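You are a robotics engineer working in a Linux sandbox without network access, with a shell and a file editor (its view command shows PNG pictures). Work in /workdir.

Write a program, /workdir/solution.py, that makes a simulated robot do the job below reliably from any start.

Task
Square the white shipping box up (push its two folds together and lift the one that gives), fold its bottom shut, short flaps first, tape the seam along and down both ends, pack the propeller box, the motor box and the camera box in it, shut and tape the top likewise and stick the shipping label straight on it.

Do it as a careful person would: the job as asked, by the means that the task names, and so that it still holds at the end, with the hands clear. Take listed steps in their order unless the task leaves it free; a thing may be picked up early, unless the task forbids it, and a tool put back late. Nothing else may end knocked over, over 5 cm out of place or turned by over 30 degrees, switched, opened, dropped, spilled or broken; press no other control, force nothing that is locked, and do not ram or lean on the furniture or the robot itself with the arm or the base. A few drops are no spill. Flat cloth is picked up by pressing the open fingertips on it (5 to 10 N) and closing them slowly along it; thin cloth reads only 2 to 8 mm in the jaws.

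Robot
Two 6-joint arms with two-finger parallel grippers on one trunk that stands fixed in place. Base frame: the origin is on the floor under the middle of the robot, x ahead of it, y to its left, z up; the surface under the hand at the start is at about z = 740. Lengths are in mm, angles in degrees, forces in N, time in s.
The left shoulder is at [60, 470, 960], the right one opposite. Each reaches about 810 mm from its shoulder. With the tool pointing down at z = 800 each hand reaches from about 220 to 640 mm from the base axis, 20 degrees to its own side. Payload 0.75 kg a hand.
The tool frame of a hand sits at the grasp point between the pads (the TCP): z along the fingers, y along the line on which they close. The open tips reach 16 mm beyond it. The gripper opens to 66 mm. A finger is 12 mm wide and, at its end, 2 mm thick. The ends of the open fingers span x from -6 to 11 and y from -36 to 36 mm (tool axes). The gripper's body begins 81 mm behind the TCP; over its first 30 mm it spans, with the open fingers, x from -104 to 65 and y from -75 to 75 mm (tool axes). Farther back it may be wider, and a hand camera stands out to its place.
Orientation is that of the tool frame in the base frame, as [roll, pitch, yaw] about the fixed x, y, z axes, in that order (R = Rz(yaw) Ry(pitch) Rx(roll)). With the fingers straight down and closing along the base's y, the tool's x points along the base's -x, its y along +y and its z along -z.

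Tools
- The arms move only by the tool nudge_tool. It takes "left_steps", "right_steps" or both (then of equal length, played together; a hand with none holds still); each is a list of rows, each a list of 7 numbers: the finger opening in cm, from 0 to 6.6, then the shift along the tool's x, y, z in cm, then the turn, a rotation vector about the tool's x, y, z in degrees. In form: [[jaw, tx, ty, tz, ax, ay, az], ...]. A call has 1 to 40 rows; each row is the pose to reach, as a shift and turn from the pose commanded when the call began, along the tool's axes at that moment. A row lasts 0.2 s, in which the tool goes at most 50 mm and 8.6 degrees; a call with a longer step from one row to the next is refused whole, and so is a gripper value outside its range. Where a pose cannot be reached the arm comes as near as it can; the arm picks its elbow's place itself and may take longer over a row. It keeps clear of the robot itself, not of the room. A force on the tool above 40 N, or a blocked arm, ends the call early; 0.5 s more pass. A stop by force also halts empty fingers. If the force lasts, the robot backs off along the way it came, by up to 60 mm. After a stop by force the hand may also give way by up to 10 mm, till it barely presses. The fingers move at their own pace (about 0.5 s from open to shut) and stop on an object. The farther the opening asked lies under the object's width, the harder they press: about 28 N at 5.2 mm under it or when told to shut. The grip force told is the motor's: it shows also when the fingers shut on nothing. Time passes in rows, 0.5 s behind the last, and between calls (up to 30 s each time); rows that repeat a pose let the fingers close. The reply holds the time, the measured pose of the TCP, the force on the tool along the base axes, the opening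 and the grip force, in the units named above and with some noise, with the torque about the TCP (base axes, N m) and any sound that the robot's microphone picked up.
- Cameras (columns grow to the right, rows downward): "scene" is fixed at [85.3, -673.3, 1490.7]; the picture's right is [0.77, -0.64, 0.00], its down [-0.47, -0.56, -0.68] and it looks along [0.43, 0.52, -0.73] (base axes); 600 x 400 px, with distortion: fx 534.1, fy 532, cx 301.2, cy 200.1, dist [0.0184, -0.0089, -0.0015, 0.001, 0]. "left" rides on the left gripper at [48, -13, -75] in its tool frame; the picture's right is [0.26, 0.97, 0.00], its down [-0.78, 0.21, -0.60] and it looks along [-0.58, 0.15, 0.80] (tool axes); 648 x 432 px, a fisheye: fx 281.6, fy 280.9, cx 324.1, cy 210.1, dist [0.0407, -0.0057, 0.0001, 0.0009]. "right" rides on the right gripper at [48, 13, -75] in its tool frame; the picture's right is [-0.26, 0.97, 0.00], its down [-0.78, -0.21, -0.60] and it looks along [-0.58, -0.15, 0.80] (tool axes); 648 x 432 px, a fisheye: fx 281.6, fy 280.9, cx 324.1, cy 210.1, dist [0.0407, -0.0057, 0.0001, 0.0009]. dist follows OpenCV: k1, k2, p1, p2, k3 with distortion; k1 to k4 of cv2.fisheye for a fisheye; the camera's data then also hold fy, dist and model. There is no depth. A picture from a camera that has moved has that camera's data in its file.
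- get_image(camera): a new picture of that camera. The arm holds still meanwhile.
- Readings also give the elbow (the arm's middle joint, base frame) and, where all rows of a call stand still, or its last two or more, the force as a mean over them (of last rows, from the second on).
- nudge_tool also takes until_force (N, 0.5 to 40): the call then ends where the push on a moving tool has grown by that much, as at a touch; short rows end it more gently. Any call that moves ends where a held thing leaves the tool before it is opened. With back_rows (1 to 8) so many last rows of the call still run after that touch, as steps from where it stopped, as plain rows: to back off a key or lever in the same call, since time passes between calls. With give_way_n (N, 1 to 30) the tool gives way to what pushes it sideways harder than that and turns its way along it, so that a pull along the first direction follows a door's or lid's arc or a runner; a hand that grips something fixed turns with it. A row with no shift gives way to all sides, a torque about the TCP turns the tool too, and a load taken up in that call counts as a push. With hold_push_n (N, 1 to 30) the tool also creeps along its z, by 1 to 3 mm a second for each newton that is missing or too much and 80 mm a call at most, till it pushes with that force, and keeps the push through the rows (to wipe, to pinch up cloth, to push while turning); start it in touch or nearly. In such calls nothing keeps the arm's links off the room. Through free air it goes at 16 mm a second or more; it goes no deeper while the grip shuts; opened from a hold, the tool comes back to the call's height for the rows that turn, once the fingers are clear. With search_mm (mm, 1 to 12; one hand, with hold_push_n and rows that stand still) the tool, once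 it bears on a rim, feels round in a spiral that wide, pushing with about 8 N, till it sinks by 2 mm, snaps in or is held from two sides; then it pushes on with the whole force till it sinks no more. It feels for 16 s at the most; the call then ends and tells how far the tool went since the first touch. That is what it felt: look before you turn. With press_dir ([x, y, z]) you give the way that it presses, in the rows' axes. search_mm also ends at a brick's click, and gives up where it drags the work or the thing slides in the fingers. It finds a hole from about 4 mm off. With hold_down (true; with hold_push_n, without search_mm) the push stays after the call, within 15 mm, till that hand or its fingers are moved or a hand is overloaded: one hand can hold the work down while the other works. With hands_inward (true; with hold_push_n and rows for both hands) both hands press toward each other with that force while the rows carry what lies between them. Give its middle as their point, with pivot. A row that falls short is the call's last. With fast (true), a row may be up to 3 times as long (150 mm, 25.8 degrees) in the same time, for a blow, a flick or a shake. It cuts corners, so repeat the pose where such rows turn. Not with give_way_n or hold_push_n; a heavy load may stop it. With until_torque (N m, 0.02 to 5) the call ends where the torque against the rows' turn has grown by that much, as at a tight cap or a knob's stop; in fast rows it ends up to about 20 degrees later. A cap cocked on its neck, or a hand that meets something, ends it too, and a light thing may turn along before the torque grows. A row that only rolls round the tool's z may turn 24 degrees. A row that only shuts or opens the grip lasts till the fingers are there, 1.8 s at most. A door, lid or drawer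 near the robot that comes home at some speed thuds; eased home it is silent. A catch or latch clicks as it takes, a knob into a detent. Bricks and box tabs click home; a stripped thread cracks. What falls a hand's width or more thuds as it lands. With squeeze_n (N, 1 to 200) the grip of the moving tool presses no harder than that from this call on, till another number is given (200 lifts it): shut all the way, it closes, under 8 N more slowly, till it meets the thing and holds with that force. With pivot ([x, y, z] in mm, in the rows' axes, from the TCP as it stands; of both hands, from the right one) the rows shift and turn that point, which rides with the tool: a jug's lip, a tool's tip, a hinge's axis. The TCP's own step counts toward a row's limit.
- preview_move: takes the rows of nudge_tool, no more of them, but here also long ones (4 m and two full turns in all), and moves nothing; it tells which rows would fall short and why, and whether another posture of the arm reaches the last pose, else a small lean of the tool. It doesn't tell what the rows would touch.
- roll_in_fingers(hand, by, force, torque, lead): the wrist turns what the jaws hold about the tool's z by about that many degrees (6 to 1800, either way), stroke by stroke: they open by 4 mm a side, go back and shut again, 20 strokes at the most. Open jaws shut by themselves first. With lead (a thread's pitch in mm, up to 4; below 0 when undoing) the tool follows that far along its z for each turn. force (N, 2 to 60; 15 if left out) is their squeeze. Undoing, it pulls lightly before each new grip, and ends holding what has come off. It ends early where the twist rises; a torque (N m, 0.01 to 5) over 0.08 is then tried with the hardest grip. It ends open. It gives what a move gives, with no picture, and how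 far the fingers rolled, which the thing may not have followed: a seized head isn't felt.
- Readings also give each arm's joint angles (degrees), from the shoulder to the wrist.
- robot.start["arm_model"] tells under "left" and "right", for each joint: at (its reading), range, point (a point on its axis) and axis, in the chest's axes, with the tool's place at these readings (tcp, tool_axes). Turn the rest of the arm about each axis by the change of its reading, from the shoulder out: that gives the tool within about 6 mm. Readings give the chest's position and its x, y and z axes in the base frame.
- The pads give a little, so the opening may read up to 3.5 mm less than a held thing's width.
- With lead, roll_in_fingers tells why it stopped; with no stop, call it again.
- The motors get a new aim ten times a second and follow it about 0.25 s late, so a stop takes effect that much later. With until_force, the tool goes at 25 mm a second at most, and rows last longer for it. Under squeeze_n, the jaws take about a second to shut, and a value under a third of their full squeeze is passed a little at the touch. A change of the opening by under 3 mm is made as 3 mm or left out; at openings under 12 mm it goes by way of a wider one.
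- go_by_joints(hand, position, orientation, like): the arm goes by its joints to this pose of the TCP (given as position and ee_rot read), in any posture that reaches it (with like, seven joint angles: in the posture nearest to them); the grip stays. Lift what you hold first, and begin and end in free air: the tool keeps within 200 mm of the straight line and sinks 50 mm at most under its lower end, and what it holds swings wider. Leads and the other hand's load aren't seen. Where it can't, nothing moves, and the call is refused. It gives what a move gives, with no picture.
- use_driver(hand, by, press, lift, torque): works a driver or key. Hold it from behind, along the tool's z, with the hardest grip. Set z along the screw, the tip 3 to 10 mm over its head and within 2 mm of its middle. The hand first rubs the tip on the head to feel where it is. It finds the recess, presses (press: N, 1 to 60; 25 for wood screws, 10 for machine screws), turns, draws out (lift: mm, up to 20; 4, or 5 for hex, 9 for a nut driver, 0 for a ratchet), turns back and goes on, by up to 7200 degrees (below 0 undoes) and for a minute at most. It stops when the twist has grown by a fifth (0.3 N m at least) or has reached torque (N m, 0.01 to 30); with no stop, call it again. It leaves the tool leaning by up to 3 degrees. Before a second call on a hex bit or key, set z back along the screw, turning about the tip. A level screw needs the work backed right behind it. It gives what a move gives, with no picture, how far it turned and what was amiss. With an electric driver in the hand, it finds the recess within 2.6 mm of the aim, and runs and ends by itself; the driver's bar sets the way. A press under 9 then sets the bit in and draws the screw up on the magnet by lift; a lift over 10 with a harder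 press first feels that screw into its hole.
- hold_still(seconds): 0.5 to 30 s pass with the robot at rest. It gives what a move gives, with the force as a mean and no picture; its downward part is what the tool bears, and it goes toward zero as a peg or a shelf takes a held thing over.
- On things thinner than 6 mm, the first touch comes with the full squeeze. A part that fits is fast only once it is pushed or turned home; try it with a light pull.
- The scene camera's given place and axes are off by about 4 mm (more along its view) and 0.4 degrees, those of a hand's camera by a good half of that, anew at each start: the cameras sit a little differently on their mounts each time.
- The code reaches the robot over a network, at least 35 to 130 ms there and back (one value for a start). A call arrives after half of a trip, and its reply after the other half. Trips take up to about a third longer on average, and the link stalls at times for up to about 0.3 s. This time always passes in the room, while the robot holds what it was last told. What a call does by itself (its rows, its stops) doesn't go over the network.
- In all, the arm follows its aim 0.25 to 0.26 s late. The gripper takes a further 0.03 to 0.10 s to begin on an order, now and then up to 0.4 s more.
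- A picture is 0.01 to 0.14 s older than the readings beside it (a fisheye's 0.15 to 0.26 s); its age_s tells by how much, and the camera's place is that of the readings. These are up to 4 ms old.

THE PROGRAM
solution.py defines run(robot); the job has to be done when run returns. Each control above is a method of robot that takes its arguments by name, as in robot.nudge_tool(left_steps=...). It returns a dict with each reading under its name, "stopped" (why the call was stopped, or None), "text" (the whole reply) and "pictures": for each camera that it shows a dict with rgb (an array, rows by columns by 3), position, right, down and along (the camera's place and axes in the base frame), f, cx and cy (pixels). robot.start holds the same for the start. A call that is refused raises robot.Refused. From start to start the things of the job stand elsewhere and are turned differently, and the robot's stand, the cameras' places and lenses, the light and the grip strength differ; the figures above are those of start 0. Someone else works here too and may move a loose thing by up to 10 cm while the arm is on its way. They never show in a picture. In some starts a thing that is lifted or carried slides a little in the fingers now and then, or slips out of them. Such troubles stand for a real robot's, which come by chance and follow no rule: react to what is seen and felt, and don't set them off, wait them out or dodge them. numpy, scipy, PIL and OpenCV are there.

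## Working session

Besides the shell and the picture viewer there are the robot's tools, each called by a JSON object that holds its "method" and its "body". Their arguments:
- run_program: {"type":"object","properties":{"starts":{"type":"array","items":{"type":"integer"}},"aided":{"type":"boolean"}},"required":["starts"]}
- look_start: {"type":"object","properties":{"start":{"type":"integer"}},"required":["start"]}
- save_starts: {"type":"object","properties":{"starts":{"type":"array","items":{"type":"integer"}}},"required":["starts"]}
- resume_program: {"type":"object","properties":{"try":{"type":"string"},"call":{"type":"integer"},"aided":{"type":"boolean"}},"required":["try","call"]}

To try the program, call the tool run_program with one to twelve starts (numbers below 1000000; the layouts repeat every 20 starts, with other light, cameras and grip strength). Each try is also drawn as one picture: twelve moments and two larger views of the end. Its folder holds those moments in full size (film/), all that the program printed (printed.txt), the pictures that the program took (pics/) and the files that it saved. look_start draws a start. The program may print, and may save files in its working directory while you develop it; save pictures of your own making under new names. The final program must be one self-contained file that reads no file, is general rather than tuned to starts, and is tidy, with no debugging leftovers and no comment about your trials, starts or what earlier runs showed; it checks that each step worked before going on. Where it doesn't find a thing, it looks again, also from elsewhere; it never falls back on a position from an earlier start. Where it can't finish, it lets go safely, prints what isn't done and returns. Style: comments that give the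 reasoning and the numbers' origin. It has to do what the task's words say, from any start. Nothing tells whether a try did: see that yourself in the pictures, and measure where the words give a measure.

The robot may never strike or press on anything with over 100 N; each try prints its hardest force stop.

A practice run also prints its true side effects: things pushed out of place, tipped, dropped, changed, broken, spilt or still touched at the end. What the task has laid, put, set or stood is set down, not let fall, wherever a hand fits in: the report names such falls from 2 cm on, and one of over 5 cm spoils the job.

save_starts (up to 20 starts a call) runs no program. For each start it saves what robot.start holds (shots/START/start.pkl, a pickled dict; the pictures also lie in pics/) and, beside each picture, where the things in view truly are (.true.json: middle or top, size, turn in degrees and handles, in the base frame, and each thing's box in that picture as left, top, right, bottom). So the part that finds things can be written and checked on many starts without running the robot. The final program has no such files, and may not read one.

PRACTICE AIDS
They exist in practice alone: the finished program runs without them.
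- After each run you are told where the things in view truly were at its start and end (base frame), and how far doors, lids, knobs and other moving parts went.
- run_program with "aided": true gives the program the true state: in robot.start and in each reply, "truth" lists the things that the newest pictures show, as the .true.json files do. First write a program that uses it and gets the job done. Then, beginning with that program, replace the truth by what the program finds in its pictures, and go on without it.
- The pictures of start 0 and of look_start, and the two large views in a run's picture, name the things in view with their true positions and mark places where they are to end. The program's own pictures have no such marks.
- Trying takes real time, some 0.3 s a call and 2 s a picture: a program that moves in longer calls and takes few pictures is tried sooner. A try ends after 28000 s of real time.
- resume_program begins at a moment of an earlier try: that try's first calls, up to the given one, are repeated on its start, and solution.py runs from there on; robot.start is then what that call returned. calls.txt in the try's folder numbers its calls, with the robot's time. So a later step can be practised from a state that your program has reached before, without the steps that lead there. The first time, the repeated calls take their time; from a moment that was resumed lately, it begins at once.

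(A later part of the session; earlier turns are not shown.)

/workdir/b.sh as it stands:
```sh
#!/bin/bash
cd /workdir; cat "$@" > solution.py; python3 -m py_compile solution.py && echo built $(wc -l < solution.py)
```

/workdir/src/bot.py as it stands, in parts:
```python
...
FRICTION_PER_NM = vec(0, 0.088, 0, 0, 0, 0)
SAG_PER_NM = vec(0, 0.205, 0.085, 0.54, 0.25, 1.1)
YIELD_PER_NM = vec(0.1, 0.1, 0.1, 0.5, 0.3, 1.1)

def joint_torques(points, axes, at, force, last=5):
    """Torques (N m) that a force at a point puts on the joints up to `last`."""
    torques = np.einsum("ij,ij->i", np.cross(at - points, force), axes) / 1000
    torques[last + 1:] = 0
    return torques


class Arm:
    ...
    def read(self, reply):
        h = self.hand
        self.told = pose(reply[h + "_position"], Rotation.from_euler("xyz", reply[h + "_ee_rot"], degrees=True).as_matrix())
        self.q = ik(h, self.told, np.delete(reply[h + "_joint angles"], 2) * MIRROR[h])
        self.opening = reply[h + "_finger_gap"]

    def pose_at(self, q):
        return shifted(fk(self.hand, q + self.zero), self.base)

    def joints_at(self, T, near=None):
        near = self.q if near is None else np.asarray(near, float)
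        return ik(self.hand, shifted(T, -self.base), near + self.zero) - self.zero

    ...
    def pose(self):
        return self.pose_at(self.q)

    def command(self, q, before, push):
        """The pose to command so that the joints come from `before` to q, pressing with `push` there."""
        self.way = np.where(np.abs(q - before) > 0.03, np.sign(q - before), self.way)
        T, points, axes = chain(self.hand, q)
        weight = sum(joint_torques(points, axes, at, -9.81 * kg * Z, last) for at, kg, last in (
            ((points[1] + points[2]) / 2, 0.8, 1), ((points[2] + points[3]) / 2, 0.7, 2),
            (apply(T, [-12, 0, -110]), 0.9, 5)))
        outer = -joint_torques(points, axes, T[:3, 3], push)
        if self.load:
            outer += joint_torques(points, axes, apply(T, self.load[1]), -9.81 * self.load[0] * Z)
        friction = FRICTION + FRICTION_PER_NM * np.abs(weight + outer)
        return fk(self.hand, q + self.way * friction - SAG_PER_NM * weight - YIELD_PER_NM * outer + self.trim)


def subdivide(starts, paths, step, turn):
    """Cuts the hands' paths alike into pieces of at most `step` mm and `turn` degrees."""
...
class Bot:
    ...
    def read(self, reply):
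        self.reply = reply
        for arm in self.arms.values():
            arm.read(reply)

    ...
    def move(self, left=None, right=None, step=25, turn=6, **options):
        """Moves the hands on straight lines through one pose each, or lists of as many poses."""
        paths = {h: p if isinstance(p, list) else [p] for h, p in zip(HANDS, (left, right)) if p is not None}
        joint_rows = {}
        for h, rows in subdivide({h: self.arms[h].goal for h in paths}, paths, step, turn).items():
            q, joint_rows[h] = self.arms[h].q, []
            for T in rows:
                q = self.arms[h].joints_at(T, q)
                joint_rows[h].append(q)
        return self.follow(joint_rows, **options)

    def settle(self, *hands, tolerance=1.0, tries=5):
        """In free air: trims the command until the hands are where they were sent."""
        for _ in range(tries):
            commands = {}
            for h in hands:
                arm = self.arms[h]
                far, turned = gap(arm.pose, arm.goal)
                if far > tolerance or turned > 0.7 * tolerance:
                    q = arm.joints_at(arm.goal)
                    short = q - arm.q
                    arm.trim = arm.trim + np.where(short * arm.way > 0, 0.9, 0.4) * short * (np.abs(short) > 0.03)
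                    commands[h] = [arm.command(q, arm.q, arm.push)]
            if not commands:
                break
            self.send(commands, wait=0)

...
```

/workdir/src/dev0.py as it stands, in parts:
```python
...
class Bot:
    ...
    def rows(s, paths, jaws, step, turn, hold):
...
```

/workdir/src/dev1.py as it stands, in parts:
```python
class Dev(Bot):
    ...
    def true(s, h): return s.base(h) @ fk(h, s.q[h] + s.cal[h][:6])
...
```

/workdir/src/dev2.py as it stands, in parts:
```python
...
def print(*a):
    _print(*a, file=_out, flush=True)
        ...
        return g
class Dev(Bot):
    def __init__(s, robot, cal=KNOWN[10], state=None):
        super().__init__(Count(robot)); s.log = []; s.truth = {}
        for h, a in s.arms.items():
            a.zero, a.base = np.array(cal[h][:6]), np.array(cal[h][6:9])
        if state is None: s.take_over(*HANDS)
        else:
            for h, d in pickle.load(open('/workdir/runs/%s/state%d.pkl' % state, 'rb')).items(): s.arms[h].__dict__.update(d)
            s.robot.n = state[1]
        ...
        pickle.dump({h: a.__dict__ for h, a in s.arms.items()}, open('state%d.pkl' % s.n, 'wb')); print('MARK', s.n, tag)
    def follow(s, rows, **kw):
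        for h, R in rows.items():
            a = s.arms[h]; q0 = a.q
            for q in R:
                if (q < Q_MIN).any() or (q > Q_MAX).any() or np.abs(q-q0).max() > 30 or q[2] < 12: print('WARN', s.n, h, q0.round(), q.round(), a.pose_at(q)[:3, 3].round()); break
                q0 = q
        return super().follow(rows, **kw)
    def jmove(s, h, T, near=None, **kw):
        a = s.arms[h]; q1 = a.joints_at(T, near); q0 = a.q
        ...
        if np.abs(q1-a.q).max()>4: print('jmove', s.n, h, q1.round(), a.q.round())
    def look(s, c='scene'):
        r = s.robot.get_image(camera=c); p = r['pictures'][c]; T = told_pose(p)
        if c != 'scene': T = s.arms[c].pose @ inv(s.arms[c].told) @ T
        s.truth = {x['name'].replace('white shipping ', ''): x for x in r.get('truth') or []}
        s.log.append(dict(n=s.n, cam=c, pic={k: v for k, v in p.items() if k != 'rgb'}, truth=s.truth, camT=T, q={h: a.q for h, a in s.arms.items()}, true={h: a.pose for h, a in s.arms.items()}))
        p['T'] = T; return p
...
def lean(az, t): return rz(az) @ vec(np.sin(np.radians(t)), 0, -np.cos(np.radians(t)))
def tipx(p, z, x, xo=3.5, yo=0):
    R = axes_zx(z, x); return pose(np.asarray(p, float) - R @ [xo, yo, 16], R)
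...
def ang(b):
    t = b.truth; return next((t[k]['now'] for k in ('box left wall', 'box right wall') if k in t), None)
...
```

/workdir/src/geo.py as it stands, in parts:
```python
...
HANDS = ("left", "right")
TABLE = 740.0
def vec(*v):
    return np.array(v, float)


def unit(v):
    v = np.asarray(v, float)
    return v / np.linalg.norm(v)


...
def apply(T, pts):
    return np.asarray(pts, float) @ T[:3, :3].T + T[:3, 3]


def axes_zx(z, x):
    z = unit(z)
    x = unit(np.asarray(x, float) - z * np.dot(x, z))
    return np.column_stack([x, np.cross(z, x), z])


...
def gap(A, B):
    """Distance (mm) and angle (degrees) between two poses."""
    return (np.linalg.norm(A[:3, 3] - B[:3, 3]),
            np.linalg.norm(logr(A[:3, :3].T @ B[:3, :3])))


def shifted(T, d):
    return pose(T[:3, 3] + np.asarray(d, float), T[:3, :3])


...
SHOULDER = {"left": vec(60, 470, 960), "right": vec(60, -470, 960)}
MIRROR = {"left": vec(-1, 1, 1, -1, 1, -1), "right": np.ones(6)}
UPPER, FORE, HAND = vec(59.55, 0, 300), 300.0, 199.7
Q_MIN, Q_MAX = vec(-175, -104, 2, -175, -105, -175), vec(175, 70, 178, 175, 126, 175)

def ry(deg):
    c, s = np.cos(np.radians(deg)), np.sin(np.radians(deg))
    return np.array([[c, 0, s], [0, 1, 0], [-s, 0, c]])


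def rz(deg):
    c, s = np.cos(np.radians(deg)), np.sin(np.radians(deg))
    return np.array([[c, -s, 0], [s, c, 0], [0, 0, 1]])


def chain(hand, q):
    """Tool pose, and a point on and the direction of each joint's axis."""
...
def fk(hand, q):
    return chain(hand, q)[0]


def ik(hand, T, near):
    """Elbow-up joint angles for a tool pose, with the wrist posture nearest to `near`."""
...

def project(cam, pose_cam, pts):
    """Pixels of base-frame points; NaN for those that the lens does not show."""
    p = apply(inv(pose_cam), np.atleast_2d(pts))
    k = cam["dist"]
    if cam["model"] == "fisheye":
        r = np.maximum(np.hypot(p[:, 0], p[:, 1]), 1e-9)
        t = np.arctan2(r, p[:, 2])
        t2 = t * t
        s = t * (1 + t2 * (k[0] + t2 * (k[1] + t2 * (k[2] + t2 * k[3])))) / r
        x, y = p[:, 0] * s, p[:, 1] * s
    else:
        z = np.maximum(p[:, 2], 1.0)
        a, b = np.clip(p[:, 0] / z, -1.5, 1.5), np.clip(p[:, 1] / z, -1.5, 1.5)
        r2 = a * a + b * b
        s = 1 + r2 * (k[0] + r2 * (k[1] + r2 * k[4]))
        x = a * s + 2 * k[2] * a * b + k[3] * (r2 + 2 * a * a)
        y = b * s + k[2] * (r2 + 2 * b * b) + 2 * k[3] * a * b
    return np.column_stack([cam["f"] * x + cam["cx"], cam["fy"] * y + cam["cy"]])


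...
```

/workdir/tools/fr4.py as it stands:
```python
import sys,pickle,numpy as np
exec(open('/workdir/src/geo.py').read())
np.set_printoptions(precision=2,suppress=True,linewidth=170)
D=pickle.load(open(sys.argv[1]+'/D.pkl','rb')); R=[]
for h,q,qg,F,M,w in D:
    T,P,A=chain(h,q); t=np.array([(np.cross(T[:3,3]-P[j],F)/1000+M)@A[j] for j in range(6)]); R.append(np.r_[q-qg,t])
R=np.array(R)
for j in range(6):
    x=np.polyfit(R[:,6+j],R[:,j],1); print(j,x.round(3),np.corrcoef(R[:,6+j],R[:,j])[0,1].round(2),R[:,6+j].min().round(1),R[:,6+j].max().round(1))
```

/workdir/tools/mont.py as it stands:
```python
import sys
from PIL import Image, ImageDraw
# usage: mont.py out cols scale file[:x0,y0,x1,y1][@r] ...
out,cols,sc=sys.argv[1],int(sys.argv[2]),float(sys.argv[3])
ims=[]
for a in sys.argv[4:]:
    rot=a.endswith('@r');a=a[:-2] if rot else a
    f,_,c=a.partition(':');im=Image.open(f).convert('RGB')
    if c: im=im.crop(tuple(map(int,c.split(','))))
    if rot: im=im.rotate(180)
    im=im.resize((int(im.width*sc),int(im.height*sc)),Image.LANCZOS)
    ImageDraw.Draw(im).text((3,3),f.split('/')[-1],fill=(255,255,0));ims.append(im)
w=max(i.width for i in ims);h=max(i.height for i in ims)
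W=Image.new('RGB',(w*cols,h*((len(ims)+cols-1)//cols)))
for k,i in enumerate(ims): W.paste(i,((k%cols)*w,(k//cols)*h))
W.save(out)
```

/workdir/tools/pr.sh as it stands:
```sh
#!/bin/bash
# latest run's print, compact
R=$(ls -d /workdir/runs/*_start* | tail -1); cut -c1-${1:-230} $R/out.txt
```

```bash
cd /workdir; sed -i 's/^R=np.array(R)/R=np.array(R); R=R[np.abs(R[:,:6]).max(1)<3]; print(R)/' tools/fr4.py; python3 tools/fr4.py runs/022_start10
```

```text
[[-0.18 -0.21 -0.18  0.49 -0.11 -0.66  0.33  0.08  2.66 -0.04  1.89 -0.04]
 [-0.   -0.54 -0.15 -0.14  0.23  0.05 -0.42 -5.56 -3.59 -0.03 -0.36  0.01]
 [ 0.04 -0.95 -0.08 -0.23  0.49  0.15 -0.45 -6.72 -1.85 -0.15  1.17 -0.03]
 [ 0.05 -1.33 -0.07 -0.23  0.86  0.16  0.24 -8.14 -1.33 -0.    2.1  -0.02]
 [ 0.16 -0.84  0.41 -0.04  0.06 -0.12  0.26 -4.43  3.61 -0.86  2.41  0.05]
 [ 0.01 -1.19  0.39 -0.34  0.61  0.17  0.59 -5.61  4.67 -0.99  3.25  0.15]
 [-0.07 -1.59  0.42 -0.71  0.94  0.13  0.32 -7.6   4.24 -0.94  3.67  0.15]
 [-0.1  -0.45  0.01  0.41  0.07  0.06 -0.53 -2.76  3.13  0.61  1.95  0.01]
 [ 0.08 -0.8   0.02  0.79  0.55 -0.41 -0.85 -4.25  4.26  0.78  2.61 -0.03]
 [ 0.07 -1.25  0.11  0.93  0.63 -0.38  0.45 -6.31  3.95  0.93  2.76  0.05]
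 [ 0.1  -1.67  0.17  1.22  0.82 -0.64  0.52 -6.96  4.03  0.97  2.92  0.01]
 [-0.13 -0.78  0.18 -0.97 -0.08  0.97  0.12 -4.13  2.32 -0.04  0.45 -0.01]
 [-0.02 -1.26  0.25 -0.66  0.13  0.83 -0.63 -5.8   3.88  0.02  0.77 -0.06]
 [-0.02 -1.67  0.38 -0.5   0.    0.72 -0.84 -7.66  4.09  0.04  0.6  -0.08]]
0 [ 0.01 -0.  ] 0.07 -0.8 0.6
1 [ 0.18 -0.07] 0.86 -8.1 0.1
2 [ 0.06 -0.  ] 0.68 -3.6 4.7
3 [ 0.73 -0.01] 0.71 -1.0 1.0
4 [ 0.2  -0.01] 0.65 -0.4 3.7
5 [-1.42  0.09] -0.19 -0.1 0.2
```

```bash
cd /workdir; python3 - <<'E'
s=open('src/bot.py').read()
s=s.replace('''SAG_PER_NM = vec(0, 0.205, 0.085, 0.54, 0.25, 1.1)
YIELD_PER_NM = vec(0.1, 0.1, 0.1, 0.5, 0.3, 1.1)''','''YIELD_PER_NM = vec(0.15, 0.205, 0.085, 0.54, 0.25, 1.1)''')
s=s.replace('''        weight = sum(joint''','''        torque = sum(joint''').replace('''        outer = -joint_torques(points, axes, T[:3, 3], push)''','''        torque -= joint_torques(points, axes, T[:3, 3], push)''').replace('outer += joint','torque += joint').replace('np.abs(weight + outer)','np.abs(torque)').replace('- SAG_PER_NM * weight - YIELD_PER_NM * outer','- YIELD_PER_NM * torque')
open('src/bot.py','w').write(s)
s=open('src/dev2.py').read()
s=s.replace("q[2] < 12:", "q[2] < 12 or abs(q[4]) < 7:")
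open('src/dev2.py','w').write(s)
E
cat > tools/dry.py <<'E'
# dry run of solution.py on a perfect robot: prints WARNs and joint ranges.  usage: dry.py [run dir with log.pkl for truth]
import sys,pickle,os,glob,json,numpy as np
os.makedirs('/tmp/dry',exist_ok=True); os.chdir('/tmp/dry')
G={}; exec(open('/workdir/solution.py').read(),G); globals().update({k:G[k] for k in 'fk ik MIRROR HANDS Rotation'.split()})
start=pickle.load(open('/workdir/shots/10/start.pkl','rb'))
truth=[]
for f in glob.glob('/workdir/shots/10/pics/*.true.json'):
    j=json.load(open(f)); truth+= j if isinstance(j,list) else j.get('things',[])
if len(sys.argv)>1:
    t={}
    for e in pickle.load(open('/workdir/'+sys.argv[1]+'/log.pkl','rb')):
        if len(sys.argv)<3 or e['n']<=int(sys.argv[2]): t.update(e['truth'])
    truth+=list(t.values())
class Fake:
    class Refused(Exception): pass
    def __init__(s): s.start=start
    def get_image(s,camera): return dict(pictures=start['pictures'],truth=truth)
    def __getattr__(s,k): return lambda **kw: dict(start,stopped=None,text='')
G['Bot'].read=(lambda old: lambda s,r: old(s,r) if not hasattr(s,'reply') else None)(G['Bot'].read)
G['Bot'].settle=lambda *a,**k: None
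old=G['Bot'].follow; R={h:[] for h in HANDS}
def follow(s,rows,**kw):
    r=old(s,rows,**kw)
    for h,q in rows.items(): a=s.arms[h]; a.q=q[-1]; a.told=fk(h,a.q); R[h]+=list(q)
    return r
G['Bot'].follow=follow
G['Dev'].say=lambda s,h,tag='': G['print'](s.n,tag,h[0],s.arms[h].q.round()) if os.environ.get('V') else None
G['Dev'].box=lambda s,*a,**k: s.look()
G['run'](Fake())
print(''.join(l for l in open('out.txt') if l.startswith('WARN') or os.environ.get('V'))[:3000])
for h in HANDS:
    if R[h]: print(h,np.min(R[h],0).round(),np.max(R[h],0).round())
E
cat > src/e11.py <<'E'
def run(robot):
    b = Dev(robot, state=('022_start10', 33)); b.right.jaw = 66
    # leading tip corner at (383, y, z)
    L = lambda y, z, t: tipx([383, y, z], lean(-90, t), Y, -2)
    Rr = lambda y, z, t: tipx([383, y, z], lean(90, t), -Y, -2)
    sn = lambda t: 11*np.sin(np.radians(t))
    b.move(right=[Rr(-400, 860, 25), Rr(-390, 770, 25)], left=[L(18, 860, 25), L(18, 770, 25)])
    for tl, tr, zr in [(l, r, z) for r, z in ((18,0), (25,0), (35,0), (35,749), (35,751)) for l in (18, 23, 28, 35)]:
        b.look('scene'); t = b.truth; yl = t['box inside']['top'][1]+110; yr = yl-370
        zl = 740+sn(tl); z = zr or 740+sn(tr)
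        b.move(left=[L(yl+12, 760, tl), L(yl+12, zl+4, tl)], right=[Rr(yr-12, 760, tr), Rr(yr-12, z+4, tr)], step=10); b.settle('left', 'right', tolerance=1.5, tries=2)
        b.move(left=L(yl+12, zl-1, tl), right=Rr(yr-12, z-(not zr), tr), step=3, keep_trim=True)
        b.move(left=L(yl, zl-1, tl), right=Rr(yr, z-(not zr), tr), step=3, keep_trim=True)
        P = {'left': -15*Y, 'right': 15*Y}
        b.move(left=[L(yl, zl-1, tl)]*3, right=[Rr(yr, z-(not zr), tr)]*3, keep_trim=True, push=P)
        a, c = apply(b.left.pose, [-2,0,16]), apply(b.right.pose, [-2,0,16]); F = b.reply['right_force']
        b.move(left=L(yl, zl-1, tl), right=Rr(yr+2, z+25, tr), step=4, keep_trim=True, push=P)
        a2, c2 = apply(b.left.pose, [-2,0,16]), apply(b.right.pose, [-2,0,16])
        b.look('scene'); print(b.n, tl, tr, zr, 'z', a[2].round(1), c[2].round(1), 'd', (a-c)[1].round(1), 'F', F[1], '| z', a2[2].round(1), c2[2].round(1), 'd', (a2-c2)[1].round(1), 'ang', ang(b), b.truth['box inside']['top'], b.truth['box inside']['yaw'])
        b.move(left=[L(yl, zl, tl), L(yl+14, zl+3, tl)], right=[Rr(yr, z+3, tr), Rr(yr-14, z+3, tr)], step=4, keep_trim=True)
E
./b.sh src/geo.py src/bot.py src/dev2.py src/e11.py; python3 tools/dry.py
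```

```text
built 435
WARN 33 left [ -35.   25.   92.   -5.   71. -170.] [ -35.   26.   90.   -6.   71. -176.] [394. 202. 877.]
WARN 35 left [ -50.   43.   83.  -22.   40. -297.] [ -51.   44.   80.  -20.   41. -300.] [383.  17. 783.]
WARN 36 left [ -56.   60.   52.   -7.   56. -317.] [ -56.   60.   52.   -7.   55. -317.] [383. -51. 759.]
WARN 37 left [ -56.   60.   52.   -7.   55. -317.] [ -57.   61.   51.   -7.   56. -317.] [383. -54. 757.]
WARN 38 left [ -57.   63.   46.   -7.   58. -318.] [ -57.   63.   46.   -7.   58. -318.] [383. -63. 757.]
WARN 39 left [ -57.   63.   46.   -7.   58. -318.] [ -57.   63.   46.   -7.   58. -318.] [383. -63. 757.]
WARN 41 left [ -57.   63.   46.   -7.   58. -318.] [ -57.   63.   46.   -7.   58. -318.] [383. -63. 757.]
WARN 43 left [ -56.   59.   53.   -7.   55. -317.] [ -56.   57.   56.  -10.   52. -314.] [383. -50. 767.]
WARN 44 left [ -55.   57.   59.  -13.   48. -311.] [ -55.   57.   59.  -13.   48. -311.] [383. -50. 760.]
WARN 45 left [ -55.   57.   59.  -13.   48. -311.] [ -56.   58.   58.  -13.   48. -312.] [383. -53. 757.]
WARN 46 left [ -56.   60.   54.  -12.   50. -313.] [ -56.   60.   54.  -12.   50. -313.] [383. -62. 757.]
WARN 47 left [ -56.   60.   54.  -12.   50. -313.] [ -56.   60.   54.  -12.   50. -313.] [383. -62. 757.]
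WARN 49 left [ -56.   60.   54.  -12.   50. -313.] [ -56.   60.   54.  -12.   50. -313.] [383. -62. 757.]
WARN 51 left [ -55.   56.   60.  -13.   48. -311.] [ -55.   55.   63.  -17.   45. -308.] [383. -48. 767.]
WARN 52 left [ -54.   55.   65.  -21.   42. -304.] [ -54.   55.   65.  -21.   42. -304.] [383. -49. 760.]
WARN 53 left [ -54.   55.   65.  -21.   42. -304.] [ -55.   56.   64.  -21.   42. -304.] [383. -52. 757.]
WARN 54 left [ -55.   57.   61.  -20.   43. -306.] [ -55.   57.   61.  -20.   43. -306.] [383. -61. 757.]
WARN 55 left [ -55.   57.   61.  -20.   43. -306.] [ -55.   57.   61.  -20.   43. -306.] [383. -61. 757.]
WARN 57 left [ -55.   57.   61.  -20.   43. -306.] [ -55.   57.   61.  -19.   43. -306.] [383. -61. 758.]
WARN 59 left [ -54.   54.   66.  -21.   42. -304.] [ -54.   53.   69.  -27.   39. -298.] [383. -47. 767.]
WARN 60 left [ -53.   53.   72.  -35.   35. -290.] [ -53.   53.   72.  -35.   35. -289.] [383. -47. 760.]
WARN 61 left [ -53.   53.   71.  -36.   35. -289.] [ -53.   54.   71.  -35.   35. -290.] [383. -50. 757.]
WARN 62 left [ -54.   55.   68.  -33.   36. -292.] [ -54.   55.   68.  -33.   36. -292.] [383. -59. 757.]
WARN 63 left [ -54.   55.   68.  -33.   36. -292.] [ -54.   55.   68.  -33.   36. -292.] [383. -59. 757.]
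WARN 65 left [ -54.   55.   68.  -33.   36. -292.] [ -54.   55.   68.  -33.   36. -292.] [383. -59. 757.]
WARN 67 left [ -53.   53.   72.  -35.   35. -289.] [ -54.   54.   67.  -23.   41. -302.] [383. -47. 766.]
WARN 68 left [ -56.   60.   52.   -7.   56. -317.] [ -56.   60.   52.   -7.   55. -317.] [383. -51. 759.]
WARN 69 left [ -56.   60.   52.   -7.   55. -317.] [ -57.   61.   51.   -7.   56. -317.] [383. -54. 757.]
WARN 70 left [ -57.   63.   46. 
left [ -57.   16.   46.  -36.   35. -318.] [ -31.   63.  104.    5.   72. -123.]
right [ -19.   -2.   99.    0.   35. -148.] [ 32.  30. 127.  48.  76.  29.]
```

```bash
cd /workdir; ls runs/022_start10/film | head -20; python3 - <<'E'
from PIL import Image
im=Image.open('/workdir/runs/022_start10/film.png'); print(im.size)
E
python3 tools/mont.py v/a.png 2 1 runs/022_start10/film/$(ls runs/022_start10/film | sed -n 3p) shots/14/pics/*scene.png shots/2/pics/*scene.png shots/8/pics/*scene.png
```

```text
00_0s.png
01_8s.png
02_25s.png
03_38s.png
04_58s.png
05_70s.png
06_87s.png
07_99s.png
08_117s.png
09_135s.png
10_160s.png
11_179s.png
(1280, 1000)
```

View /workdir/v/a.png

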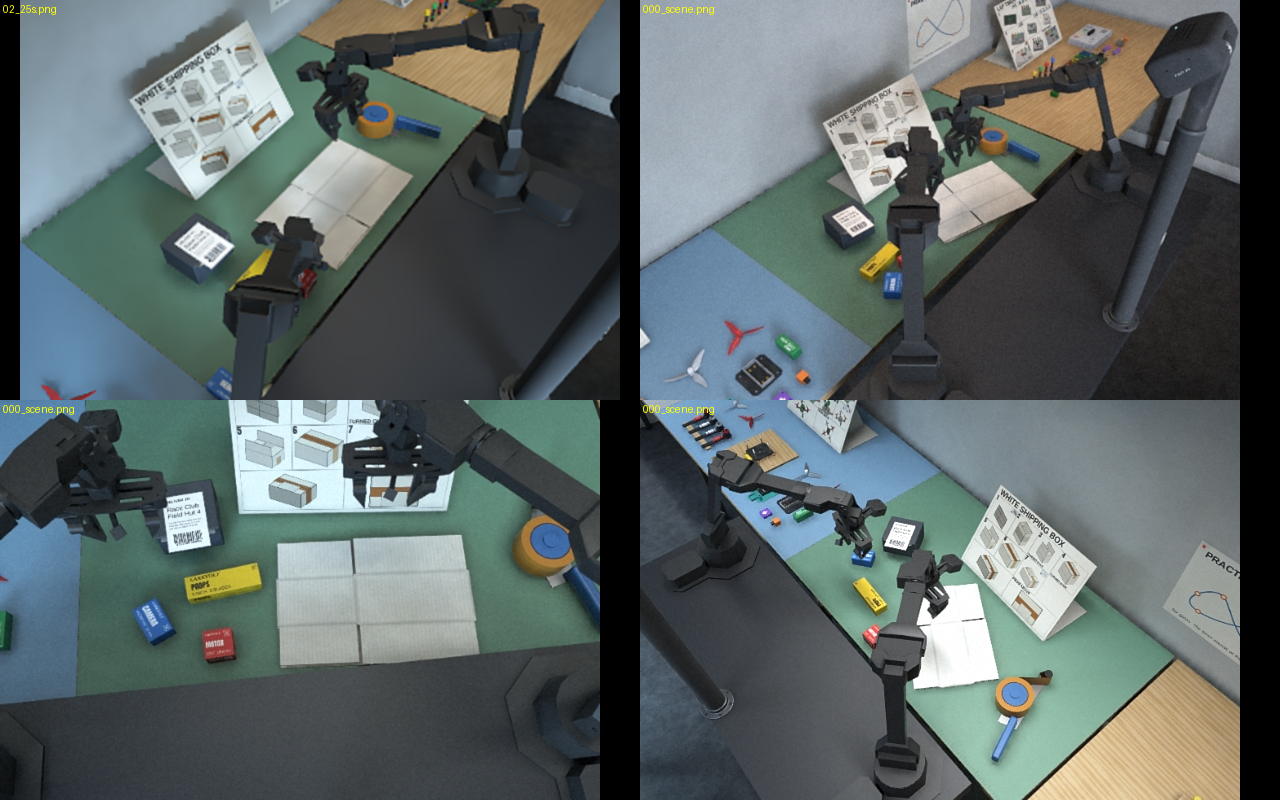

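```bash
cd /workdir; python3 - <<'E'
s=open('src/geo.py').read()
a=s.index('def ik('); b=s.index('def project(')
s=s[:a]+'''def ik(hand, T, flipped=False):
    """Elbow-up joint angles for a tool pose. The wrist bends one way only, so no path crosses its singularity."""
    w = T[:3, 3] - T[:3, 2] * HAND - SHOULDER[hand]
    q1 = np.degrees(np.arctan2(w[1], w[0]))
    d, a = np.linalg.norm(w), np.linalg.norm(UPPER)
    bend = np.arccos(np.clip((d * d - a * a - FORE ** 2) / (2 * a * FORE), -1, 1))
    lean = np.arctan2(np.hypot(w[0], w[1]), w[2]) - np.arctan2(FORE * np.sin(bend), a + FORE * np.cos(bend))
    off = np.arctan2(UPPER[0], UPPER[2])
    q2, q3 = np.degrees(lean - off), np.degrees(bend + off)
    W = (rz(q1) @ ry(q2 + q3)).T @ T[:3, :3]
    sign = -1 if flipped else 1
    q4 = np.degrees(np.arctan2(sign * W[1, 2], sign * W[0, 2]))
    q5 = sign * np.degrees(np.arccos(np.clip(W[2, 2], -1, 1)))
    V = (rz(q4) @ ry(q5)).T @ W
    return vec(q1, q2, q3, q4, q5, np.degrees(np.arctan2(V[1, 0], V[0, 0])))


'''+s[b:]
s=s.replace('Q_MIN, Q_MAX = vec(-175, -104, 2, -175, -105, -175), vec(175, 70, 178, 175, 126, 175)','''# The joints' ranges less a reserve for sag, friction and zero errors; elbow and wrist stay clear of being straight.
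Q_MIN, Q_MAX = vec(-120, -95, 22, -168, 10, -168), vec(120, 68, 168, 168, 121, 168)''')
open('src/geo.py','w').write(s)
s=open('src/bot.py').read()
s=s.replace('''ik(h, self.told, np.delete(reply[h + "_joint angles"], 2) * MIRROR[h])''','''ik(h, self.told, flipped=reply[h + "_joint angles"][5] < 0)''')
s=s.replace('''    def joints_at(self, T, near=None):
        near = self.q if near is None else np.asarray(near, float)
        return ik(self.hand, shifted(T, -self.base), near + self.zero) - self.zero''','''    def joints_at(self, T):
        return ik(self.hand, shifted(T, -self.base)) - self.zero''')
a=s.index('        joint_rows = {}\n        for h, rows in subdivide'); b=s.index('    def settle')
s=s[:a]+'''        rows = subdivide({h: self.arms[h].goal for h in paths}, paths, step, turn)
        return self.follow({h: [self.arms[h].joints_at(T) for T in rows[h]] for h in rows}, **options)

'''+s[b:]
open('src/bot.py','w').write(s)
s=open('src/dev2.py').read()
a=s.index('    def follow'); b=s.index('    def look')
s=s[:a]+'''    def follow(s, rows, **kw):
        for h, R in rows.items():
            a = s.arms[h]; q0 = a.q
            for q in R:
                if (q < Q_MIN-3).any() or (q > Q_MAX+2).any() or np.abs(q-q0).max() > 30: print('WARN', s.n, h, q0.round(), q.round(), a.pose_at(q)[:3, 3].round()); break
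                q0 = q
        return super().follow(rows, **kw)
'''+s[b:]
s=s.replace('class Dev(Bot):','class Dev(Mover):')
s=s.replace("s.log = []; s.truth = {}","s.log = []; s.truth = {}; s.things.update(leaflet=leaflet_blocks(pose([774, -245, 740], rz(0))), feeder=[block([541, 85, 778], 0, [130, 125, 76])], gun=[block([419, -566, 769], 10, [307, 125, 58])])")
open('src/dev2.py','w').write(s)
E
cat > src/plan.py <<'E'


class GiveUp(Exception):
    """A step cannot be done."""


def block(centre, yaw, size):
    return pose(centre, rz(yaw)), np.asarray(size, float) / 2


def leaflet_blocks(foot):
    """The leaflet's roof shape (193 deep, 420 wide, 265 high) as a stack of ever thinner slabs."""
    return [(foot @ pose([0, 0, 265 * (k + 0.5) / 6]), vec(96.5 * (1 - k / 6), 210, 265 / 12)) for k in range(6)]


def hand_balls(opening):
    """Balls (x, y, z, radius; tool axes) that cover rail, motor, camera, its bracket, wrist and fingers."""
    balls = [(0, y, -89, 24) for y in range(-56, 57, 28)]
    balls += [(-13, 0, -122, 35), (55, 13, -82, 18), (55, -13, -82, 18), (-50, 0, -120, 25),
              (-97, -22, -118, 30), (-97, 22, -118, 30), (-5, 0, -165, 38), (0, 0, -205, 38)]
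    for side in (1, -1):
        y = side * opening / 2
        balls += [(3, y + side * 2, 11, 5), (2, y + side * 5, -2, 9), (1, y + side * 9, -22, 16), (0, y + side * 13, -48, 25)]
    return np.array(balls, float)


def ball_gaps(balls, blocks):
    """Distance of each ball from the nearest block."""
    if not blocks:
        return np.full(len(balls), np.inf)
    frames, halves = np.array([b[0] for b in blocks]), np.array([b[1] for b in blocks])
    local = np.einsum("kji,knj->kni", frames[:, :3, :3], balls[None, :, :3] - frames[:, None, :3, 3])
    out = np.abs(local) - halves[:, None]
    distance = np.linalg.norm(np.maximum(out, 0), axis=2) + np.minimum(out.max(axis=2), 0)
    return distance.min(axis=0) - balls[:, 3]


class Mover(Bot):
    """Adds free travel that keeps clear of the room and of the other arm."""

    def __init__(self, robot):
        super().__init__(robot)
        # Table, the robot's own plate, the mast on it and the two arm bases.
        self.things = {"room": [block([500, 0, TABLE - 500], 0, [3000, 3000, 1000]), block([-115, 0, 783], 0, [600, 1400, 100]),
                                block([-150, 0, 1300], 0, [150, 200, 1000])]}
        self.held = {h: np.zeros((0, 4)) for h in HANDS}
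        self.chance = np.random.default_rng(0)

    def balls(self, hand, q):
        arm = self.arms[hand]
        T, points, _ = chain(hand, q + arm.zero)
        local = np.vstack([hand_balls(max(arm.opening, arm.jaw)), self.held[hand]])
        along = np.linspace(0, 1, 7)[:, None]
        links = np.vstack([points[1] + along[2:] * (points[2] - points[1]), points[2] + along[1:] * (points[3] - points[2])])
        balls = np.vstack([np.column_stack([apply(T, local[:, :3]), local[:, 3]]), np.column_stack([links, np.full(len(links), 36)])])
        balls[:, :3] += arm.base
        return balls

    def clearance(self, hand, q, other=None, without=()):
        """Least distance of an arm from the things, from its own base and from the other arm (at `other`, if given)."""
        if (q < Q_MIN).any() or (q > Q_MAX).any():
            return -99.0
        mate = HANDS[hand == "left"]
        balls, theirs = self.balls(hand, q), self.balls(mate, self.arms[mate].q if other is None else other)
        blocks = [b for name, group in self.things.items() if name not in without for b in group]
        apart = np.linalg.norm(balls[:, None, :3] - theirs[None, :, :3], axis=2) - balls[:, 3:] - theirs[:, 3]
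        base = ball_gaps(balls[:-11], [block(SHOULDER[hand] - 50 * Z, 0, [150, 150, 200])])
        return min(ball_gaps(balls, blocks).min(), apart.min() - 12, base.min())

    def route(self, hand, goal, margin=22.0, without=()):
        """Joint-space waypoints to `goal`; near its ends a route need be no clearer than the ends are."""
        start = self.arms[hand].q
        ends = [(q, self.clearance(hand, np.clip(q, Q_MIN, Q_MAX), without=without)) for q in (start, goal)]
        weights = vec(1, 1, 0.8, 0.35, 0.4, 0.25)

        def free(a, b):
            n = int(np.abs((b - a) * weights).sum() / 2.0) + 1
            for k in sorted(range(1, n + 1), key=lambda k: (k * 0.618) % 1):
                q = a + (b - a) * k / n
                need = min([margin] + [room - 1.5 + 1.2 * np.abs((q - end) * weights).sum() for end, room in ends])
                if self.clearance(hand, np.clip(q, Q_MIN, Q_MAX), without=without) < need:
                    return False
            return True

        if free(start, goal):
            return [start, goal]
        # Two trees grow toward each other from both ends (RRT-Connect), then the path is cut short.
        low = np.maximum(np.minimum(start, goal) - vec(30, 45, 45, 40, 40, 25), Q_MIN)
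        high = np.minimum(np.maximum(start, goal) + vec(30, 15, 45, 40, 40, 25), Q_MAX)
        trees = [[(start, None)], [(goal, None)]]
        for count in range(1500):
            grow, meet = trees[count % 2], trees[1 - count % 2]
            sample = self.chance.uniform(low, high)
            near = min(grow, key=lambda node: np.abs((node[0] - sample) * weights).sum())
            reach = self.chance.uniform(4, 40) / np.abs((near[0] - sample) * weights).sum()
            new = (near[0] + min(reach, 1) * (sample - near[0]), near)
            if not free(near[0], new[0]):
                continue
            grow.append(new)
            mate = min(meet, key=lambda node: np.abs((node[0] - new[0]) * weights).sum())
            if free(new[0], mate[0]):
                halves = [[], []]
                for node, half in zip((new, mate), halves):
                    while node:
                        half.append(node[0])
                        node = node[1]
                path = halves[count % 2][::-1] + halves[1 - count % 2]
                for _ in range(30):
                    if len(path) > 2:
                        i, j = sorted(self.chance.choice(len(path) - 1, 2, replace=False))
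                        a, b = (path[k] + self.chance.uniform() * (path[k + 1] - path[k]) for k in (i, j))
                        if free(a, b):
                            path = path[:i + 1] + [a, b] + path[j + 1:]
                return path
        raise GiveUp(f"no free way for the {hand} arm")

    def travel(self, hand, T, step=35, turn=7, without=(), **options):
        arm = self.arms[hand]
        goal = arm.joints_at(T)
        if gap(arm.pose_at(goal), T)[0] > 1 or (goal < Q_MIN).any() or (goal > Q_MAX).any():
            raise GiveUp(f"the {hand} arm cannot reach {T[:3, 3].round()} {goal.round()}")
        path = self.route(hand, goal, without=without)
        fine = [a + (b - a) * s for a, b in zip(path, path[1:]) for s in np.linspace(0, 1, int(np.abs(b - a).max()) + 2)[1:]]
        rows, last = [], fk(hand, arm.q)
        for q, after in zip(fine, fine[1:]):
            far, turned = gap(last, fk(hand, after))
            if far > step or turned > turn or np.abs(after - (rows[-1] if rows else arm.q)).max() > 9:
                rows.append(q)
                last = fk(hand, q)
        return self.follow({hand: rows + [goal]}, **options)
E
sed -i 's/    b.move(right=\[Rr(-400, 860, 25), Rr(-390, 770, 25)\], left=.*/    b.travel("right", Rr(-390, 790, 25)); b.travel("left", L(18, 790, 25))/' src/e11.py
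./b.sh src/geo.py src/bot.py src/plan.py src/dev2.py src/e11.py; sed -i "s/G\['Dev'\].say=/G['print']=G['print']; G['Dev'].say=/; s/\[:3000\]/[:1500]/" tools/dry.py; time python3 tools/dry.py
```

```text
built 546

left [ -57.   16.   46.  -36.   35. -110.] [-30.  63. 106.   5.  59.  71.]
right [ -19.    6.   98.    2.   35. -148.] [ 31.  30. 127.  48.  76.  24.]
real	0m0.969s
user	0m1.099s
sys	0m0.048s
```

{"method": "resume_program", "body": {"try": "022_start10", "call": 33, "aided": true}}

```text
start 10: the program ran to its end; ended at 311 s after 191 calls; force stops 0; side effects: none; picture: runs/023_start10/film.png
truly, at the start (base frame, mm): white shipping box middle [383.0, -180.0, 742.0], turned -90.0 degrees; propeller box middle [393.0, 55.0, 755.0], turned -88.0 degrees; white shipping box inside top [338.0, -180.0, 818.0], turned -90.0 degrees; motor box middle [300.0, 5.0, 760.0], turned -86.0 degrees; camera box middle [284.0, 125.0, 757.0], turned -41.0 degrees; shipping label middle [515.0, 85.0, 815.0], turned -90.0 degrees; white shipping box back wall middle [383.0, -330.0, 751.0], turned to 178.0 degrees (shut 90.0, open 0.0); white shipping box back bottom flap middle [294.0, -330.0, 751.0], turned to 0.0 degrees (shut 90.0, open 0.0); white shipping box back top flap middle [472.0, -330.0, 751.0], turned to 0.0 degrees (shut 90.0, open 0.0); white shipping box left wall middle [383.0, -145.0, 748.0], turned to 2.0 degrees (shut 90.0, open 0.0); white shipping box front bottom flap middle [294.0, -180.0, 742.0], turned to 0.0 degrees (shut 90.0, open 0.0); white shipping box front top flap middle [472.0, -180.0, 742.0], turned to 0.0 degrees (shut 90.0, open 0.0); white shipping box left bottom flap middle [298.0, -145.0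, 748.0], turned to 0.0 degrees (shut 90.0, open 0.0); white shipping box left top flap middle [468.0, -145.0, 748.0], turned to 0.0 degrees (shut 90.0, open 0.0); blue tape gun middle [419.0, -566.0, 769.0], turned 10.0 degrees; label feeder middle [541.0, 85.0, 777.0], turned -90.0 degrees
truly, at the end (base frame, mm): white shipping box middle [368.0, -204.0, 742.0], turned -89.0 degrees; propeller box middle [400.0, 288.0, 755.0], turned -90.0 degrees; white shipping box inside top [324.0, -205.0, 818.0], turned -89.0 degrees; motor box middle [270.0, 201.0, 760.0], turned -90.0 degrees; camera box middle [270.0, 289.0, 757.0], turned 0.0 degrees; shipping label middle [515.0, 85.0, 815.0], turned -90.0 degrees; white shipping box left wall middle [368.0, -169.0, 748.0], turned to 2.0 degrees (shut 90.0, open 0.0); white shipping box right wall middle [372.0, -389.0, 744.0], turned to 2.0 degrees (shut 90.0, open 0.0); white shipping box left top flap middle [453.0, -167.0, 748.0], turned to 0.0 degrees (shut 90.0, open 0.0); blue tape gun middle [423.0, -606.0, 769.0], turned -2.0 degrees; white shipping box right top flap middle [457.0, -387.0, 744.0], turned to 0.1 degrees (shut 90.0, open 0.0); white shipping box back wall middle [371.0, -354.0, 751.0], turned to 178.0 degrees (shut 90.0, open 0.0); white shipping box left bottom flap middle [283.0, -171.0, 748.0], turned to 0.1 degrees (shut 90.0, open 0.0); white shipping box right bottom flap middle [287.0, -391.0, 744.0], turned to 0.0 degrees (shut 90.0, open 0.0); white shipping box front top flap middle [457.0, -202.0, 742.0], turned to 0.2 degrees (shut 90.0, open 0.0); white shipping box back top flap middle [460.0, -352.0, 751.0], turned to 0.3 degrees (shut 90.0, open 0.0)
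truly, parts that move: white shipping box back wall turns from 90 (shut) to 0 (open) degrees: 178 at the start, 177.6 to 178 on the way, 178 at the end; white shipping box back bottom flap turns from 90 (shut) to 0 (open) degrees: 0 at the start, 0 to 0.4 on the way, 0.4 at the end; white shipping box back top flap turns from 90 (shut) to 0 (open) degrees: 0 at the start, 0 to 0.3 on the way, 0.3 at the end; white shipping box left wall turns from 90 (shut) to 0 (open) degrees: 2 at the start, 2 to 2.4 on the way, 2 at the end; white shipping box front bottom flap turns from 90 (shut) to 0 (open) degrees: 0 at the start, 0 to 0.1 on the way, 0.1 at the end; white shipping box front top flap turns from 90 (shut) to 0 (open) degrees: 0 at the start, 0 to 0.3 on the way, 0.2 at the end; white shipping box left bottom flap turns from 90 (shut) to 0 (open) degrees: 0 at the start, 0 to 0.1 on the way, 0.1 at the end; white shipping box left top flap turns from 90 (shut) to 0 (open) degrees: 0 at the start, 0 to 0.1 on the way, 0 at the end
```

```bash
cd /workdir; tools/pr.sh 150
```

```text
44 18 18 0 z 745.0 742.8 d 370.0 F -10.4 | z 744.0 768.1 d 368.9 ang 2.0 [339.0, -174.0, 826.0] -91.0
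54 23 18 0 z 744.3 743.0 d 370.8 F -7.6 | z 744.2 768.5 d 369.1 ang 2.0 [339.0, -173.0, 827.0] -91.0
64 28 18 0 z 748.3 743.1 d 367.0 F -7.4 | z 748.1 769.0 d 366.2 ang 2.0 [338.0, -173.0, 826.0] -91.0
74 35 18 0 z 746.6 742.9 d 369.4 F -6.5 | z 746.8 765.8 d 368.0 ang 2.0 [336.0, -172.0, 825.0] -91.0
83 18 25 0 z 743.1 744.3 d 369.0 F -9.8 | z 743.3 769.7 d 367.4 ang 2.0 [336.0, -169.0, 827.0] -91.0
92 23 25 0 z 744.7 744.5 d 370.3 F -6.3 | z 744.3 769.1 d 369.1 ang 2.0 [337.0, -170.0, 826.0] -90.0
102 28 25 0 z 745.1 744.1 d 369.9 F -10.4 | z 745.5 769.6 d 368.4 ang 2.0 [335.0, -170.0, 827.0] -90.0
111 35 25 0 z 747.3 744.5 d 368.9 F -5.8 | z 747.5 769.0 d 368.0 ang 2.0 [337.0, -170.0, 825.0] -90.0
121 18 35 0 z 746.7 746.1 d 371.1 F -10.8 | z 746.2 767.2 d 368.7 ang 2.0 [335.0, -171.0, 824.0] -90.0
129 23 35 0 z 744.7 746.4 d 370.0 F -7.5 | z 744.4 771.0 d 368.9 ang 2.4 [337.0, -169.0, 826.0] -90.0
138 28 35 0 z 745.0 745.7 d 370.4 F -11.8 | z 753.0 770.7 d 353.0 ang 2.0 [335.0, -166.0, 818.0] -91.0
147 35 35 0 z 746.9 746.2 d 369.4 F -4.4 | z 746.8 770.6 d 368.3 ang 2.0 [338.0, -156.0, 825.0] -90.0
157 18 35 749 z 743.1 749.6 d 370.3 F -7.0 | z 751.0 773.9 d 352.3 ang 2.0 [336.0, -169.0, 818.0] -89.0
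166 23 35 749 z 744.3 749.3 d 370.2 F -9.2 | z 745.2 774.2 d 353.6 ang 2.0 [336.0, -178.0, 818.0] -90.0
175 28 35 749 z 745.8 749.2 d 370.4 F -7.1 | z 752.2 774.2 d 352.9 ang 2.0 [335.0, -179.0, 818.0] -89.0
184 35 35 749 z 746.2 749.3 d 369.8 F -7.9 | z 747.6 773.6 d 355.7 ang 2.0 [332.0, -184.0, 818.0] -89.0
194 18 35 751 z 744.4 749.8 d 370.0 F -9.6 | z 743.8 773.8 d 356.7 ang 2.0 [330.0, -190.0, 819.0] -89.0
203 23 35 751 z 744.6 751.7 d 369.1 F -3.1 | z 753.6 777.2 d 351.1 ang 2.0 [326.0, -201.0, 818.0] -87.0
213 28 35 751 z 745.1 749.1 d 371.1 F -11.8 | z 745.8 773.6 d 356.2 ang 2.0 [322.0, -209.0, 818.0] -88.0
223 35 35 751 z 753.8 752.4 d 358.3 F -0.9 | z 753.4 776.5 d 353.5 ang 2.0 [324.0, -207.0, 818.0] -89.0
```

```bash
cd /workdir; cat > src/e12.py <<'E'
def pusher(side, kind, t):
    """-> f(p): tool pose with the leading tip corner at p; corner's height when the tip is on the table; jaw; corner in tool"""
    z = lean(-90*side, t); s = np.sin(np.radians(t))
    if kind == 'x': R = axes_zx(z, side*Y); c = vec(-2, 0, 16); h = 11*s; jaw = 66
    else:
        R = axes_zx(z, -X); sg = np.sign(R[:, 1] @ (-side*Y))
        if kind == 'w': c = vec(3.5, 2*sg, 16); h = 4*s; jaw = 0
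        if kind == 'p': c = vec(3.5, -33*sg, 16); h = 2*s; jaw = 66
    return (lambda p: pose(np.asarray(p, float) - R @ c, R)), h, jaw, c
def run(robot):
    b = Dev(robot, state=('022_start10', 33)); lastk = None
    cases = [(('x', l, 0), ('x', r, 0)) for r in (14, 21, 28) for l in (14, 21, 28)] + [(('w', l, 0), ('x', r, 0)) for l in (30, 38) for r in (14, 21, 28)] + [(('p', 14, dz), ('x', r, 0)) for dz in (0, 743) for r in (14, 21, 28)]
    for (kl, tl, zl), (kr, tr, zr) in cases:
        b.look('scene'); t = b.truth; c0 = np.array(t['box inside']['top'], float); Rb = rz(t['box inside']['yaw']+90); c0[2] = 0
        A = c0 + Rb @ [44.5, 110, 0]; u = -Rb[:, 1]; C = A + 370*u
        L, hl, b.left.jaw, cl = pusher(1, kl, tl); Rr, hr, b.right.jaw, cr = pusher(-1, kr, tr)
        z1 = zl or 739+hl; z2 = zr or 739+hr
        if lastk != (kl, kr): b.travel('right', Rr(C+14*u+790*Z)); b.travel('left', L(A-14*u+790*Z))
        lastk = (kl, kr)
        b.move(left=[L(A-12*u+760*Z), L(A-12*u+(z1+5)*Z)], right=[Rr(C+12*u+760*Z), Rr(C+12*u+(z2+5)*Z)], step=10); b.settle('left', 'right', tolerance=1.5, tries=2)
        A = A + z1*Z; C = C + z2*Z
        b.move(left=[L(A-12*u), L(A)], right=[Rr(C+12*u), Rr(C)], step=3, keep_trim=True)
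        out = ''
        for lift in (0, 20, 60):
            C2 = A + u*np.sqrt(370**2-lift**2); C2[2] = C[2]+lift; d = unit(C2-A)
            ok = b.move(left=[L(A)]*3, right=[Rr(C2)]*3, step=5, keep_trim=True, push={'left': 27*d, 'right': -27*d})
            a, c = apply(b.left.pose, cl), apply(b.right.pose, cr); b.look('scene')
            out += '| %.0f %.0f d%.0f F%.0f A%s ' % (a[2], c[2], np.linalg.norm(a-c), b.reply['right_force'][1], ang(b))
            if not ok or (ang(b) or 0) > 5: break
        print(b.n, kl, tl, zl, kr, tr, zr, out)
        b.move(left=[L(A+Z), L(A-14*u+3*Z)], right=[Rr(C+3*Z+4*u), Rr(C+14*u+3*Z)], step=5, keep_trim=True)
        b.look('scene')
        if (ang(b) or 0) > 2.5:
            b.move(right=[Rr(C+14*u+80*Z), Rr(C-150*u+80*Z), Rr(C-150*u+6*Z), Rr(C-150*u+80*Z), Rr(C+14*u+80*Z)], step=15); b.look('scene'); print('flattened', ang(b))
E
./b.sh src/geo.py src/bot.py src/plan.py src/dev2.py src/e12.py; python3 tools/dry.py
```

```text
built 560Traceback (most recent call last):
  File "/workdir/tools/dry.py", line 29, in <module>
    G['run'](Fake())
    ~~~~~~~~^^^^^^^^
  File "<string>", line 544, in run
  File "<string>", line 439, in travel
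GiveUp: the left arm cannot reach [386. -84. 814.] [-59.  75.  11.  -2.  84. -55.]
```

{"method": "resume_program", "body": {"try": "022_start10", "call": 33, "aided": true}}

```text
start 10: the program crashed; ended at 290 s after 185 calls; force stops 0; side effects: none; picture: runs/024_start10/film.png
truly, at the start (base frame, mm): white shipping box middle [383.0, -180.0, 742.0], turned -90.0 degrees; propeller box middle [393.0, 55.0, 755.0], turned -88.0 degrees; white shipping box inside top [338.0, -180.0, 818.0], turned -90.0 degrees; motor box middle [300.0, 5.0, 760.0], turned -86.0 degrees; camera box middle [284.0, 125.0, 757.0], turned -41.0 degrees; shipping label middle [515.0, 85.0, 815.0], turned -90.0 degrees; white shipping box back wall middle [383.0, -330.0, 751.0], turned to 178.0 degrees (shut 90.0, open 0.0); white shipping box back bottom flap middle [294.0, -330.0, 751.0], turned to 0.0 degrees (shut 90.0, open 0.0); white shipping box back top flap middle [472.0, -330.0, 751.0], turned to 0.0 degrees (shut 90.0, open 0.0); white shipping box left wall middle [383.0, -145.0, 748.0], turned to 2.0 degrees (shut 90.0, open 0.0); white shipping box front bottom flap middle [294.0, -180.0, 742.0], turned to 0.0 degrees (shut 90.0, open 0.0); white shipping box front top flap middle [472.0, -180.0, 742.0], turned to 0.0 degrees (shut 90.0, open 0.0); white shipping box left bottom flap middle [298.0, -145.0, 748.0], turned to 0.0 degrees (shut 90.0, open 0.0); white shipping box left top flap middle [468.0, -145.0, 748.0], turned to 0.0 degrees (shut 90.0, open 0.0); blue tape gun middle [419.0, -566.0, 769.0], turned 10.0 degrees; label feeder middle [541.0, 85.0, 777.0], turned -90.0 degrees
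truly, at the end (base frame, mm): white shipping box middle [374.0, -185.0, 742.0], turned -91.0 degrees; propeller box middle [400.0, 288.0, 755.0], turned -90.0 degrees; white shipping box inside top [330.0, -184.0, 818.0], turned -91.0 degrees; motor box middle [270.0, 201.0, 760.0], turned -90.0 degrees; camera box middle [270.0, 289.0, 757.0], turned 0.0 degrees; shipping label middle [515.0, 85.0, 815.0], turned -90.0 degrees; white shipping box left wall middle [375.0, -150.0, 748.0], turned to 2.0 degrees (shut 90.0, open 0.0); white shipping box right wall middle [372.0, -370.0, 744.0], turned to 2.0 degrees (shut 90.0, open 0.0); white shipping box left top flap middle [460.0, -151.0, 748.0], turned to -0.2 degrees (shut 90.0, open 0.0); white shipping box left bottom flap middle [290.0, -149.0, 748.0], turned to 0.2 degrees (shut 90.0, open 0.0); blue tape gun middle [423.0, -580.0, 769.0], turned 6.0 degrees; white shipping box back wall middle [372.0, -335.0, 751.0], turned to 178.0 degrees (shut 90.0, open 0.0); white shipping box right bottom flap middle [287.0, -369.0, 744.0], turned to -0.0 degrees (shut 90.0, open 0.0); white shipping box right top flap middle [457.0, -371.0, 745.0], turned to 0.2 degrees (shut 90.0, open 0.0); white shipping box front top flap middle [463.0, -186.0, 742.0], turned to 0.6 degrees (shut 90.0, open 0.0); white shipping box front bottom flap middle [285.0, -184.0, 742.0], turned to 0.2 degrees (shut 90.0, open 0.0)
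truly, parts that move: white shipping box back wall turns from 90 (shut) to 0 (open) degrees: 178 at the start, 171.8 to 178 on the way, 178 at the end; white shipping box back bottom flap turns from 90 (shut) to 0 (open) degrees: 0 at the start, 0 to 0.5 on the way, 0.4 at the end; white shipping box back top flap turns from 90 (shut) to 0 (open) degrees: 0 at the start, -0.1 to 0.5 on the way, 0.2 at the end; white shipping box left wall turns from 90 (shut) to 0 (open) degrees: 2 at the start, 2 to 8.2 on the way, 2 at the end; white shipping box front bottom flap turns from 90 (shut) to 0 (open) degrees: 0 at the start, 0 to 0.2 on the way, 0.2 at the end; white shipping box front top flap turns from 90 (shut) to 0 (open) degrees: 0 at the start, 0 to 0.8 on the way, 0.6 at the end; white shipping box left bottom flap turns from 90 (shut) to 0 (open) degrees: 0 at the start, 0 to 0.3 on the way, 0.2 at the end; white shipping box left top flap turns from 90 (shut) to 0 (open) degrees: 0 at the start, -0.4 to 0 on the way, -0.2 at the end
Traceback (most recent call last):
  File "solution.py", line 544, in run
    if lastk != (kl, kr): b.travel('right', Rr(C+14*u+790*Z)); b.travel('left', L(A-14*u+790*Z))
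                                                               ~~~~~~~~^^^^^^^^^^^^^^^^^^^^^^^^^
  File "solution.py", line 439, in travel
    raise GiveUp(f"the {hand} arm cannot reach {T[:3, 3].round()} {goal.round()}")
<run_path>.GiveUp: the left arm cannot reach [380. -89. 814.] [-59.  75.  11.  -2.  84. -56.]
```

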